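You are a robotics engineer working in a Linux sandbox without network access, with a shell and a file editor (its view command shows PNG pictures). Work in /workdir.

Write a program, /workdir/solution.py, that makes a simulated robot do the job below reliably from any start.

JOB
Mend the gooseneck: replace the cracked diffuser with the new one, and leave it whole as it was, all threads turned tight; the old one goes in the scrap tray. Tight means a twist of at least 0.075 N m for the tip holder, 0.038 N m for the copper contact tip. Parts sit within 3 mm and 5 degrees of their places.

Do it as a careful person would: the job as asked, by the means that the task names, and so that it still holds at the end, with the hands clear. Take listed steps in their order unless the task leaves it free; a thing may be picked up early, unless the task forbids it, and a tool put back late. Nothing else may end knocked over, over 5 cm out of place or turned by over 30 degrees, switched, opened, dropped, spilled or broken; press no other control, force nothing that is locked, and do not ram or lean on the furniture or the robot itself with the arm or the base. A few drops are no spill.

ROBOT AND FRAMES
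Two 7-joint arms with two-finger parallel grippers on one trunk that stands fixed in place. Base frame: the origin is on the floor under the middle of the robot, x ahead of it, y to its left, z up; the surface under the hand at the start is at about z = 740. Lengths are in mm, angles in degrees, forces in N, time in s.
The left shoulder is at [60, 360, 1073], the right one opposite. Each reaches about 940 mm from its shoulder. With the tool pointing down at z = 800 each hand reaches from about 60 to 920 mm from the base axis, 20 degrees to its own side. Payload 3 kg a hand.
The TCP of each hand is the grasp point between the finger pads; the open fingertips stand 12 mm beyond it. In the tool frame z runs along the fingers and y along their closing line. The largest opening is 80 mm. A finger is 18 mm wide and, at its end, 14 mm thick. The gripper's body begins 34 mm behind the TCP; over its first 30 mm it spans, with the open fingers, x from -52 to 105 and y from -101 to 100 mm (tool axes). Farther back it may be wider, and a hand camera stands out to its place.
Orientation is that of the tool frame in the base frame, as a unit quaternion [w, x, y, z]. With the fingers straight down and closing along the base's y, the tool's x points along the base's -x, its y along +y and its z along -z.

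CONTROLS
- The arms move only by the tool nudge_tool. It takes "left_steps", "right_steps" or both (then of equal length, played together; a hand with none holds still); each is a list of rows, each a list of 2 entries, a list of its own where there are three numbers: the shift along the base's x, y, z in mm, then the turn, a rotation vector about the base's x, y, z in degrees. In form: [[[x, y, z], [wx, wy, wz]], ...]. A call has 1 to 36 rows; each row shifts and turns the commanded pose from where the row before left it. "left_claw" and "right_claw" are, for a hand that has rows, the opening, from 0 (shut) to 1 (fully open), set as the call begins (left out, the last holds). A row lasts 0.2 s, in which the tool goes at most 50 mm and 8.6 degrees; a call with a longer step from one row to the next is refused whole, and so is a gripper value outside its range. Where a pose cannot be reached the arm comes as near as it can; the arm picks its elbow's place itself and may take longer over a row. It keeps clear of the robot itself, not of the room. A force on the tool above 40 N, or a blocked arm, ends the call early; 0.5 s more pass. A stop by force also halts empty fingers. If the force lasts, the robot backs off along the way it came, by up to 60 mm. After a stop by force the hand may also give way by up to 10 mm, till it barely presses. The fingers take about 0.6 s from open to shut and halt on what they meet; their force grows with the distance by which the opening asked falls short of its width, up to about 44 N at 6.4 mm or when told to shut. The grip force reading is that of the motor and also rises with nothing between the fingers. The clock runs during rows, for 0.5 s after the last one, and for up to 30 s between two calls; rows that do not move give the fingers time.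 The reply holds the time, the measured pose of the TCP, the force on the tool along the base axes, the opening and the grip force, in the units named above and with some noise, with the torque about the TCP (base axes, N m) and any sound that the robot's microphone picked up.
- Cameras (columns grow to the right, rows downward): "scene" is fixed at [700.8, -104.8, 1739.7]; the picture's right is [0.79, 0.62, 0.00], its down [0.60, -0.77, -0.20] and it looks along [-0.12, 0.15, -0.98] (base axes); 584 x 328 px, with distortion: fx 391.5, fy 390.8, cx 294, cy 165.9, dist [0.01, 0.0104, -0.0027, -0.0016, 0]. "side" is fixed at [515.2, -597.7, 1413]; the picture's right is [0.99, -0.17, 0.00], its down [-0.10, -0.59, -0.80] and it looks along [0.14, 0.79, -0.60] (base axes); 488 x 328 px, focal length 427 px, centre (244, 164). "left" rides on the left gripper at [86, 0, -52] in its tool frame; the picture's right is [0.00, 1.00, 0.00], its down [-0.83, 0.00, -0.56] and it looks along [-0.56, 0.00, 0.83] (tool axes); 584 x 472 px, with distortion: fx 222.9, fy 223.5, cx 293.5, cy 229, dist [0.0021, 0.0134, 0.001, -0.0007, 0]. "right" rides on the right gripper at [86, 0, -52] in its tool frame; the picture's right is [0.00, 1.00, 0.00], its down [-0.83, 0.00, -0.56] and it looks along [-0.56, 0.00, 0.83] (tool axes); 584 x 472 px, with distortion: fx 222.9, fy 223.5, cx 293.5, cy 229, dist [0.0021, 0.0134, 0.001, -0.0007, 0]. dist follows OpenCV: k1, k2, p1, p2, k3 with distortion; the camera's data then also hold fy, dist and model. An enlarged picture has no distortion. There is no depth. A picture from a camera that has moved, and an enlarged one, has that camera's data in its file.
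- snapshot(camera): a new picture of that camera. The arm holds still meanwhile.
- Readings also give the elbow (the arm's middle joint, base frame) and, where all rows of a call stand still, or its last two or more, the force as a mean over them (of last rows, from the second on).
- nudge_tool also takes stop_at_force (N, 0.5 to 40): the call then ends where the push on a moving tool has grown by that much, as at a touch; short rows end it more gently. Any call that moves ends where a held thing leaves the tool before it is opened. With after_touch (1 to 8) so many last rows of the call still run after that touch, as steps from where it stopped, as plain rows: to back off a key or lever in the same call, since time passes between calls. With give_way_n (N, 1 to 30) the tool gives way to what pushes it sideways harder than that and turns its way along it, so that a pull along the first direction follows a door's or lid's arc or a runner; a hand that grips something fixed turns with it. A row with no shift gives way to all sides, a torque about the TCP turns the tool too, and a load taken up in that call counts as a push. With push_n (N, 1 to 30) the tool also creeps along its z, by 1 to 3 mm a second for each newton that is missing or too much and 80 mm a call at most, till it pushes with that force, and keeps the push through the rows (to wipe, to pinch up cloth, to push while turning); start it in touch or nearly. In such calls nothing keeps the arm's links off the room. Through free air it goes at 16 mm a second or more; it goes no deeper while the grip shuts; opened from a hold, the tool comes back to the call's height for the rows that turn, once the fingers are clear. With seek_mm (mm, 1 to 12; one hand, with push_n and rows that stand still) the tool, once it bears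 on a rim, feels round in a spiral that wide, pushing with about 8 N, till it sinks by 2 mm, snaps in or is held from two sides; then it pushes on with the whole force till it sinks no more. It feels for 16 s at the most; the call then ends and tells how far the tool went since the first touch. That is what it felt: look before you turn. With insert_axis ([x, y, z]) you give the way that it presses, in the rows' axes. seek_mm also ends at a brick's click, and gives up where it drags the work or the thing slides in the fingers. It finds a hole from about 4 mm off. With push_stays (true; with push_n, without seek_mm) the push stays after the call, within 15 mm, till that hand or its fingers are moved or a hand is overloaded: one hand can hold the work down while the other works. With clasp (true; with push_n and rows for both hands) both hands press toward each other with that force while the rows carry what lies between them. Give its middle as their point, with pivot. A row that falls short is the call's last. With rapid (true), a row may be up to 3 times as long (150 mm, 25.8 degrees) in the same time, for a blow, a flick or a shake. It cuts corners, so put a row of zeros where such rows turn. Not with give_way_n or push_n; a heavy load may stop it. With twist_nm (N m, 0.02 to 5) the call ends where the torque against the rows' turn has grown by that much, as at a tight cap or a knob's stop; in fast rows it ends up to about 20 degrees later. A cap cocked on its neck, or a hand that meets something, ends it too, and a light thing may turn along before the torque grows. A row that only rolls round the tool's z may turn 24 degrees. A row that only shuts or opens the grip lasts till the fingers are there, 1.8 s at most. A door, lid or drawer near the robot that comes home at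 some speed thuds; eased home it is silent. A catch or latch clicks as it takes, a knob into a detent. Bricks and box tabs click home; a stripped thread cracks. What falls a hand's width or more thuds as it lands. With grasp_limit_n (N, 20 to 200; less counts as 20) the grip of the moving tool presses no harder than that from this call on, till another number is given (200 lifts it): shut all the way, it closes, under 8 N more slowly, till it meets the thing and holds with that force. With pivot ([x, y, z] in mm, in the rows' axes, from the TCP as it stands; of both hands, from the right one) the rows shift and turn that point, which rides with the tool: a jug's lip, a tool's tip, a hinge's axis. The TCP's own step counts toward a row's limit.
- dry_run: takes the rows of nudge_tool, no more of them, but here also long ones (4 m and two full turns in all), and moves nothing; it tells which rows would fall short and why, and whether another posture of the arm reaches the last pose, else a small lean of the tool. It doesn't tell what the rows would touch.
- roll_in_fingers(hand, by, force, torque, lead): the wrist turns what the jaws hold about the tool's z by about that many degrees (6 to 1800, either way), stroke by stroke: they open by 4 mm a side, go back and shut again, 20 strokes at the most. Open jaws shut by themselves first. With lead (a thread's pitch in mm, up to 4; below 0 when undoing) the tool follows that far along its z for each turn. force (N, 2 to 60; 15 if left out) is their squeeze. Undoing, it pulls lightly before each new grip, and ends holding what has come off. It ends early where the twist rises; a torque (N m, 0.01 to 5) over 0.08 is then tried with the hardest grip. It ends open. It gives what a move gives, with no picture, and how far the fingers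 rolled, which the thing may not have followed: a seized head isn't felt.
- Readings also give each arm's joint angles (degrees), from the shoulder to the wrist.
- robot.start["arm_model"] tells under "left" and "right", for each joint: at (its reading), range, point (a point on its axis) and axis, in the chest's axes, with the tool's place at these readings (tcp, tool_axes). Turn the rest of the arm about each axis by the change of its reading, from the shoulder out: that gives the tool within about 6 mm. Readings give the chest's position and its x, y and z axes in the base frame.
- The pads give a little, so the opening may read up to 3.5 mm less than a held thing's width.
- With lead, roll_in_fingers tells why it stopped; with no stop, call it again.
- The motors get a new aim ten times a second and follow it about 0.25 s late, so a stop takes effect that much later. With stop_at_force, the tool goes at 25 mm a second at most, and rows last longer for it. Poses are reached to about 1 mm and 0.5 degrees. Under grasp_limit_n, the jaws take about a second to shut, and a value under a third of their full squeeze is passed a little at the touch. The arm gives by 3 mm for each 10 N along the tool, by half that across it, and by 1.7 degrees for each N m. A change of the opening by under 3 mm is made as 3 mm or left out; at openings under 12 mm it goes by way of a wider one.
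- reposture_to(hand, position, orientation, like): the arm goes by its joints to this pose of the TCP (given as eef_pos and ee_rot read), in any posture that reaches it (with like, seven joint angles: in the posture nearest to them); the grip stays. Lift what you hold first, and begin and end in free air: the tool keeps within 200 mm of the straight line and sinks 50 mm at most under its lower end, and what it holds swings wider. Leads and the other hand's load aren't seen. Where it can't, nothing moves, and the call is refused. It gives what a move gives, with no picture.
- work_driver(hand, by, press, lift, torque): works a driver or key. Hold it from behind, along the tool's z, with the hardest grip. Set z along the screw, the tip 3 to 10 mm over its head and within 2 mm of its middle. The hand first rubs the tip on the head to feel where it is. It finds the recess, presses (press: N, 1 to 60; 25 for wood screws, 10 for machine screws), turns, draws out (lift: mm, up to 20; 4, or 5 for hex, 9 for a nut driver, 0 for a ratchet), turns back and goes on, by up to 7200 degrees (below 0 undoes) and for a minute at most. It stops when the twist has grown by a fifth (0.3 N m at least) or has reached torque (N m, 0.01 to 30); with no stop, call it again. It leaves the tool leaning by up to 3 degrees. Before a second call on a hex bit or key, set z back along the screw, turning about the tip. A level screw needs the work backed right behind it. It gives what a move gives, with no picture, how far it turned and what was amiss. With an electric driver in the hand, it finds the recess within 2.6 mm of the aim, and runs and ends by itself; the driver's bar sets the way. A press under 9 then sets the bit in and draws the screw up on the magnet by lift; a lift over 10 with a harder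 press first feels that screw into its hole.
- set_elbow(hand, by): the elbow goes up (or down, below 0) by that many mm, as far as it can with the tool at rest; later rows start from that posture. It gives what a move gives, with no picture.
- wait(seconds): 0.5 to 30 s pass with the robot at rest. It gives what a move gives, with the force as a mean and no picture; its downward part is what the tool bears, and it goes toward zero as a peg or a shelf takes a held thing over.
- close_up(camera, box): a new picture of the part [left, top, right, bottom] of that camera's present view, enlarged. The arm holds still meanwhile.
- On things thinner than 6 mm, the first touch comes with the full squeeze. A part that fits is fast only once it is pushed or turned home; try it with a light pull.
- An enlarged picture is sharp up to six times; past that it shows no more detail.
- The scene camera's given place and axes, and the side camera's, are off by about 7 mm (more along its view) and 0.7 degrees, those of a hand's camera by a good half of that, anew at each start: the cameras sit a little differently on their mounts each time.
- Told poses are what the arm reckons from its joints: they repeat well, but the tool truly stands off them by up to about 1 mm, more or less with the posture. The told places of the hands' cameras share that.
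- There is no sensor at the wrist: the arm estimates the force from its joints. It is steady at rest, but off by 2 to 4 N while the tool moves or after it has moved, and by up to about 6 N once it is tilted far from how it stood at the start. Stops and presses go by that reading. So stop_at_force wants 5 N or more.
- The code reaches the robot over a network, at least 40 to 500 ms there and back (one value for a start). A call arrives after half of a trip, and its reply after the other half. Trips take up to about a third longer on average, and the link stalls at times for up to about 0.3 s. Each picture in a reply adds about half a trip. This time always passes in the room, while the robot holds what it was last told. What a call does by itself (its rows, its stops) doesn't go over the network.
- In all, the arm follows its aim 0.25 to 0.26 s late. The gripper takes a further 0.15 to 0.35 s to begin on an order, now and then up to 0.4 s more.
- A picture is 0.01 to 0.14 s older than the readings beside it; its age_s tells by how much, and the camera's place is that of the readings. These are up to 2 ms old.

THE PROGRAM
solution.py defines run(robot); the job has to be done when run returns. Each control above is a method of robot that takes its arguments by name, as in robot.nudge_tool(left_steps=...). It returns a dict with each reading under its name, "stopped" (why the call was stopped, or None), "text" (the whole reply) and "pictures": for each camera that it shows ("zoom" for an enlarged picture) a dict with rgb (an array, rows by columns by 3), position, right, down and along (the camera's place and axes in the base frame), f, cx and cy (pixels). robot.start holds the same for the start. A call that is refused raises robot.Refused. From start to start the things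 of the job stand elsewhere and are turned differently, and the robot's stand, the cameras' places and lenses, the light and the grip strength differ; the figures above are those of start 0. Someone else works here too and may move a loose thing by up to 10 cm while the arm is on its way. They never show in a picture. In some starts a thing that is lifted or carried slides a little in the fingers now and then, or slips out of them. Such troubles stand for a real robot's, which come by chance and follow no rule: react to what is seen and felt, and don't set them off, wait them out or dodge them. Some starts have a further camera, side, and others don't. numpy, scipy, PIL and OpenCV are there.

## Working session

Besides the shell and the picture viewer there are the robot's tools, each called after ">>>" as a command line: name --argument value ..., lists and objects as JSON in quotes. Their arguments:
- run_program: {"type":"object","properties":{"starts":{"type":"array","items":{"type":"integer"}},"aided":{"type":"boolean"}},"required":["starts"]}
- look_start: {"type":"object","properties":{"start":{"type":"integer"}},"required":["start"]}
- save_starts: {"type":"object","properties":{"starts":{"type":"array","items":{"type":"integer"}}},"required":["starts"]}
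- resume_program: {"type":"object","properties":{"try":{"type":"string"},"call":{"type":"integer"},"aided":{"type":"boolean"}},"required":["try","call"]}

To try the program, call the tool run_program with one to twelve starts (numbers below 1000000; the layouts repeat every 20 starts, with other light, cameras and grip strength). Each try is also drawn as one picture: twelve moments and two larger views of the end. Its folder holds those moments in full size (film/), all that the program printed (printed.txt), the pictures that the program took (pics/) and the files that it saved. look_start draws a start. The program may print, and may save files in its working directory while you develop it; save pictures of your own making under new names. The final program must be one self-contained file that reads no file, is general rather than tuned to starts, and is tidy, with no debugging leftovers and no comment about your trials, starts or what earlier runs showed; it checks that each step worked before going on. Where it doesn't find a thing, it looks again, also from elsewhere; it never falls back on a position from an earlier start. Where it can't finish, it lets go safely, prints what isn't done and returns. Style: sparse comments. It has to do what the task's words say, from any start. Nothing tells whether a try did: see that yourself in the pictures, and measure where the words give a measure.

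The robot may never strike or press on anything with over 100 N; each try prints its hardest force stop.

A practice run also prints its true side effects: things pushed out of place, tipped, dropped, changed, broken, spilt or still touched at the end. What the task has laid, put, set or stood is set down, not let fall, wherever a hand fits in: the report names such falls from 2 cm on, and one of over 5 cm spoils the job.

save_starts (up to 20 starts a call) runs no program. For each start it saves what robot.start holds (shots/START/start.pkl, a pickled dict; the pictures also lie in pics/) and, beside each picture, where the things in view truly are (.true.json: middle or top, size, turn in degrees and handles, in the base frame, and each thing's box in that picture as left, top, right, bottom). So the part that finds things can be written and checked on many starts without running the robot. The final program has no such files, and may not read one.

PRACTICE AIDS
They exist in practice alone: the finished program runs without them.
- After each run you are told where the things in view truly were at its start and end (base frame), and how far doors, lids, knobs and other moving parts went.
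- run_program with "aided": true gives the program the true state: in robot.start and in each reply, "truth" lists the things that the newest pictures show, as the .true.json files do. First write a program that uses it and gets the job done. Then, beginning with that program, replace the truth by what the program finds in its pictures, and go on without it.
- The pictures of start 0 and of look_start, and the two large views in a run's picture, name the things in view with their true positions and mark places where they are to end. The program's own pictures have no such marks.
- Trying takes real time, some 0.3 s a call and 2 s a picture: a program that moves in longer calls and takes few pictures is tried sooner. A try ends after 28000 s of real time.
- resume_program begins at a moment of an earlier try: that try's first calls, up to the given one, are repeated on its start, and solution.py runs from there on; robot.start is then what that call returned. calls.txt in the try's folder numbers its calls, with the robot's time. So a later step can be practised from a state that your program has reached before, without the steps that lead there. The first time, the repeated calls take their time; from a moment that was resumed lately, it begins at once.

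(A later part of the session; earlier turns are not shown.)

>>> run_program --starts '[384,385,386,387,388,389,390,391,392,393,394,395]'

```text
start 384: the program ran to its end; ended at 546 s after 213 calls; force stops 0; side effects: none; picture: runs/058_start384/film.png
truly, at the start (base frame, mm): new diffuser middle [801.0, -158.0, 752.0], turned -151.0 degrees; copper contact tip middle [660.0, -60.0, 906.0], turned -90.0 degrees; copper gas nozzle middle [660.0, -60.0, 879.0], turned -90.0 degrees; scrap tray inside top [680.0, 210.0, 744.0], turned -90.0 degrees; scrap tray middle [680.0, 210.0, 755.0], turned -90.0 degrees
truly, at the end (base frame, mm): new diffuser middle [660.0, -60.0, 867.0], turned 22.0 degrees; copper contact tip middle [660.0, -60.0, 906.0], turned -90.0 degrees; copper gas nozzle middle [660.0, -60.0, 879.0], turned -91.0 degrees; cracked diffuser middle [680.0, 210.0, 756.0], turned -91.0 degrees; scrap tray inside top [680.0, 210.0, 744.0], turned -90.0 degrees
The gooseneck is mended.

start 385: the program ran to its end; ended at 575 s after 232 calls; force stops 0; side effects: none; picture: runs/058_start385/film.png
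truly, at the start (base frame, mm): new diffuser middle [528.0, 10.0, 752.0], turned 157.0 degrees; copper contact tip middle [660.0, 40.0, 906.0], turned -90.0 degrees; copper gas nozzle middle [660.0, 40.0, 879.0], turned -90.0 degrees; scrap tray inside top [680.0, 310.0, 744.0], turned -90.0 degrees; scrap tray middle [680.0, 310.0, 755.0], turned -90.0 degrees
truly, at the end (base frame, mm): new diffuser middle [660.0, 40.0, 867.0], turned -42.0 degrees; copper gas nozzle middle [660.0, 41.0, 879.0], turned -89.0 degrees; cracked diffuser middle [678.0, 310.0, 756.0], turned -91.0 degrees; scrap tray inside top [680.0, 310.0, 744.0], turned -90.0 degrees
The gooseneck is mended.

start 386: the program ran to its end; ended at 586 s after 222 calls; force stops 0; side effects: none; picture: runs/058_start386/film.png
truly, at the start (base frame, mm): new diffuser middle [804.0, -120.0, 752.0], turned -120.0 degrees; copper contact tip middle [660.0, -160.0, 906.0], turned -90.0 degrees; copper gas nozzle middle [660.0, -160.0, 879.0], turned -90.0 degrees; scrap tray inside top [680.0, 110.0, 744.0], turned -90.0 degrees
truly, at the end (base frame, mm): new diffuser middle [660.0, -160.0, 867.0], turned 40.0 degrees; copper contact tip middle [660.0, -160.0, 906.0], turned -91.0 degrees; copper gas nozzle middle [660.0, -160.0, 879.0], turned 67.0 degrees; cracked diffuser middle [680.0, 108.0, 756.0], turned -90.0 degrees; scrap tray inside top [680.0, 110.0, 744.0], turned -90.0 degrees
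the nozzle slipped out of the fingers
The gooseneck is mended.

start 387: the program ran to its end; ended at 564 s after 224 calls; force stops 0; side effects: none; picture: runs/058_start387/film.png
truly, at the start (base frame, mm): new diffuser middle [710.0, -161.0, 752.0], turned 128.0 degrees; copper contact tip middle [660.0, -60.0, 906.0], turned -90.0 degrees; copper gas nozzle middle [660.0, -60.0, 879.0], turned -90.0 degrees; scrap tray inside top [680.0, 210.0, 744.0], turned -90.0 degrees; scrap tray middle [680.0, 210.0, 755.0], turned -90.0 degrees
truly, at the end (base frame, mm): new diffuser middle [660.0, -60.0, 867.0], turned -42.0 degrees; copper contact tip middle [660.0, -60.0, 906.0], turned -92.0 degrees; copper gas nozzle middle [660.0, -60.0, 879.0], turned -90.0 degrees; cracked diffuser middle [679.0, 211.0, 756.0], turned -91.0 degrees; scrap tray inside top [680.0, 210.0, 744.0], turned -90.0 degrees
The gooseneck is mended.

start 388: the program ran to its end; ended at 568 s after 215 calls; force stops 0; side effects: none; picture: runs/058_start388/film.png
truly, at the start (base frame, mm): new diffuser middle [805.0, -206.0, 752.0], turned 79.0 degrees; copper contact tip middle [660.0, -60.0, 906.0], turned -90.0 degrees; copper gas nozzle middle [660.0, -60.0, 879.0], turned -90.0 degrees; scrap tray inside top [680.0, 210.0, 744.0], turned -90.0 degrees
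truly, at the end (base frame, mm): new diffuser middle [660.0, -60.0, 867.0], turned -111.0 degrees; copper gas nozzle middle [660.0, -60.0, 879.0], turned -90.0 degrees; cracked diffuser middle [680.0, 212.0, 756.0], turned -90.0 degrees; scrap tray inside top [680.0, 210.0, 744.0], turned -90.0 degrees
The gooseneck is mended.

start 389: the program ran to its end; ended at 640 s after 250 calls; force stops 0; side effects: none; picture: runs/058_start389/film.png
truly, at the start (base frame, mm): new diffuser middle [531.0, -268.0, 752.0], turned 61.0 degrees; copper contact tip middle [660.0, -60.0, 906.0], turned -90.0 degrees; copper gas nozzle middle [660.0, -60.0, 879.0], turned -90.0 degrees; scrap tray inside top [680.0, 210.0, 744.0], turned -90.0 degrees
truly, at the end (base frame, mm): new diffuser middle [660.0, -60.0, 867.0], turned -167.0 degrees; copper gas nozzle middle [660.0, -60.0, 879.0], turned -69.0 degrees; cracked diffuser middle [679.0, 211.0, 756.0], turned -130.0 degrees; scrap tray inside top [680.0, 210.0, 744.0], turned -90.0 degrees
the nozzle slipped out of the fingers
The gooseneck is mended.

start 390: the program ran to its end; ended at 546 s after 232 calls; force stops 0; side effects: none; picture: runs/058_start390/film.png
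truly, at the start (base frame, mm): new diffuser middle [637.0, -243.0, 752.0], turned 176.0 degrees; copper contact tip middle [660.0, -160.0, 906.0], turned -90.0 degrees; copper gas nozzle middle [660.0, -160.0, 879.0], turned -90.0 degrees; scrap tray inside top [680.0, 110.0, 744.0], turned -90.0 degrees; scrap tray middle [680.0, 110.0, 755.0], turned -90.0 degrees
truly, at the end (base frame, mm): new diffuser middle [660.0, -160.0, 867.0], turned -44.0 degrees; copper gas nozzle middle [661.0, -160.0, 879.0], turned -90.0 degrees; cracked diffuser middle [678.0, 111.0, 756.0], turned -90.0 degrees; scrap tray inside top [680.0, 110.0, 744.0], turned -90.0 degrees
The gooseneck is mended.

start 391: the program ran to its end; ended at 525 s after 208 calls; force stops 0; side effects: none; picture: runs/058_start391/film.png
truly, at the start (base frame, mm): new diffuser middle [753.0, -219.0, 752.0], turned -122.0 degrees; copper gas nozzle middle [710.0, -10.0, 879.0], turned -90.0 degrees; scrap tray inside top [730.0, 260.0, 744.0], turned -90.0 degrees
truly, at the end (base frame, mm): new diffuser middle [710.0, -10.0, 867.0], turned 38.0 degrees; copper gas nozzle middle [711.0, -10.0, 879.0], turned -91.0 degrees; cracked diffuser middle [730.0, 261.0, 756.0], turned -90.0 degrees; scrap tray inside top [730.0, 260.0, 744.0], turned -90.0 degrees
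The gooseneck is mended.

start 392: the program ran to its end; ended at 578 s after 212 calls; force stops 0; side effects: none; picture: runs/058_start392/film.png
truly, at the start (base frame, mm): new diffuser middle [746.0, -129.0, 752.0], turned -165.0 degrees; copper contact tip middle [660.0, -10.0, 906.0], turned -90.0 degrees; copper gas nozzle middle [660.0, -10.0, 879.0], turned -90.0 degrees; scrap tray inside top [680.0, 260.0, 744.0], turned -90.0 degrees
truly, at the end (base frame, mm): new diffuser middle [660.0, -9.0, 867.0], turned 5.0 degrees; copper gas nozzle middle [660.0, -10.0, 879.0], turned -90.0 degrees; cracked diffuser middle [679.0, 260.0, 756.0], turned -90.0 degrees; scrap tray inside top [680.0, 260.0, 744.0], turned -90.0 degrees
The gooseneck is mended.

start 393: the program ran to its end; ended at 528 s after 222 calls; force stops 0; side effects: none; picture: runs/058_start393/film.png
truly, at the start (base frame, mm): new diffuser middle [498.0, -202.0, 752.0], turned 122.0 degrees; copper contact tip middle [660.0, -60.0, 906.0], turned -90.0 degrees; copper gas nozzle middle [660.0, -60.0, 879.0], turned -90.0 degrees; scrap tray inside top [680.0, 210.0, 744.0], turned -90.0 degrees; scrap tray middle [680.0, 210.0, 755.0], turned -90.0 degrees
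truly, at the end (base frame, mm): new diffuser middle [660.0, -60.0, 867.0], turned -76.0 degrees; copper gas nozzle middle [660.0, -60.0, 879.0], turned -91.0 degrees; cracked diffuser middle [679.0, 213.0, 756.0], turned -90.0 degrees; scrap tray inside top [680.0, 210.0, 744.0], turned -90.0 degrees
The gooseneck is mended.

start 394: the program ran to its end; ended at 609 s after 250 calls; force stops 0; side effects: none; picture: runs/058_start394/film.png
truly, at the start (base frame, mm): new diffuser middle [768.0, -255.0, 752.0], turned -155.0 degrees; copper contact tip middle [710.0, -110.0, 906.0], turned -90.0 degrees; copper gas nozzle middle [710.0, -110.0, 879.0], turned -90.0 degrees; scrap tray inside top [730.0, 160.0, 744.0], turned -90.0 degrees; scrap tray middle [730.0, 160.0, 755.0], turned -90.0 degrees
truly, at the end (base frame, mm): new diffuser middle [710.0, -110.0, 867.0], turned 21.0 degrees; copper gas nozzle middle [710.0, -110.0, 879.0], turned -90.0 degrees; cracked diffuser middle [730.0, 160.0, 756.0], turned -5.0 degrees; scrap tray inside top [730.0, 160.0, 744.0], turned -90.0 degrees
the cracked diffuser slipped out of the fingers
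The gooseneck is mended.

start 395: the program ran to its end; ended at 572 s after 241 calls; force stops 0; side effects: none; picture: runs/058_start395/film.png
truly, at the start (base frame, mm): new diffuser middle [714.0, -184.0, 752.0], turned -167.0 degrees; copper gas nozzle middle [710.0, -110.0, 879.0], turned -90.0 degrees; scrap tray inside top [730.0, 160.0, 744.0], turned -90.0 degrees; scrap tray middle [730.0, 160.0, 755.0], turned -90.0 degrees
truly, at the end (base frame, mm): new diffuser middle [710.0, -109.0, 867.0], turned 67.0 degrees; copper gas nozzle middle [710.0, -110.0, 879.0], turned -86.0 degrees; cracked diffuser middle [729.0, 160.0, 756.0], turned -68.0 degrees; scrap tray inside top [730.0, 160.0, 744.0], turned -90.0 degrees
The gooseneck is mended.
```

```bash
cd /workdir && cmp solution.py runs/058_start395/solution.py && cmp solution.py runs/056_start360/solution.py && echo same && head -24 solution.py && cat runs/05[678]_*/printed.txt | sort | uniq -c; grep -c "open(\|truth\|pickle" solution.py
```

```text
same
"""Replaces the cracked diffuser of the torch gooseneck. Lengths are in mm, angles in degrees."""
from bisect import insort
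from collections import namedtuple
from contextlib import suppress
from functools import lru_cache, partial
from itertools import product

import cv2
import numpy as np
from scipy import ndimage
from scipy.optimize import least_squares
from scipy.spatial.transform import Rotation

UP = np.array([0.0, 0.0, 1.0])
LEVEL = np.eye(3)[:2]
TABLE_Z = 740.0


class Trouble(Exception):
    """A step went wrong and may be tried again."""


class Slip(Trouble):
    """A part fell out of the fingers."""
     36 The gooseneck is mended.
      2 the cracked diffuser slipped out of the fingers
      1 the new diffuser slipped out of the fingers
      2 the nozzle slipped out of the fingers
      1 the tip holder slipped out of the fingers
0
```

View /workdir/runs/058_start394/film.png

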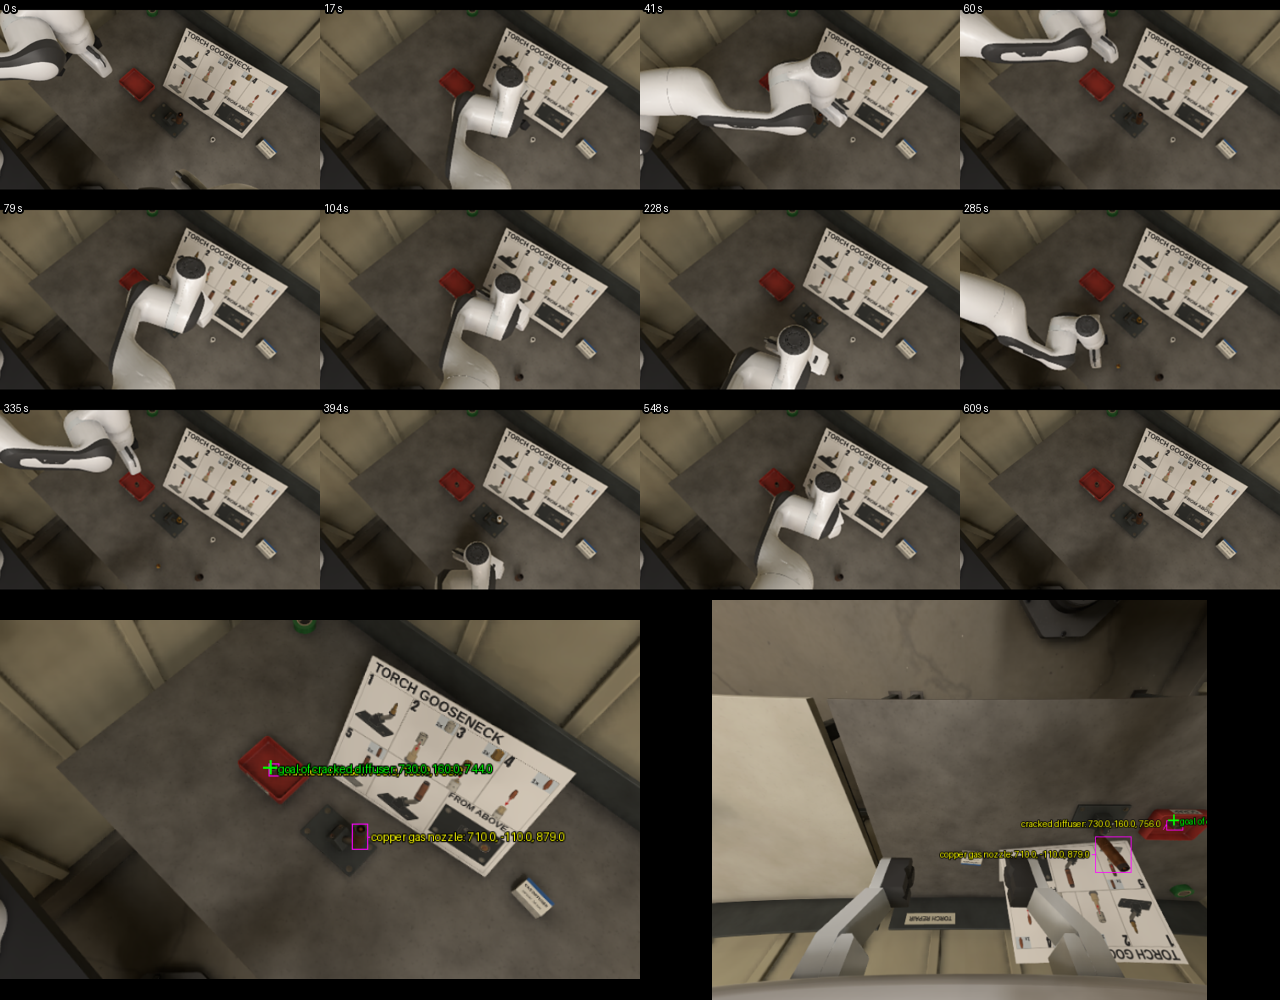

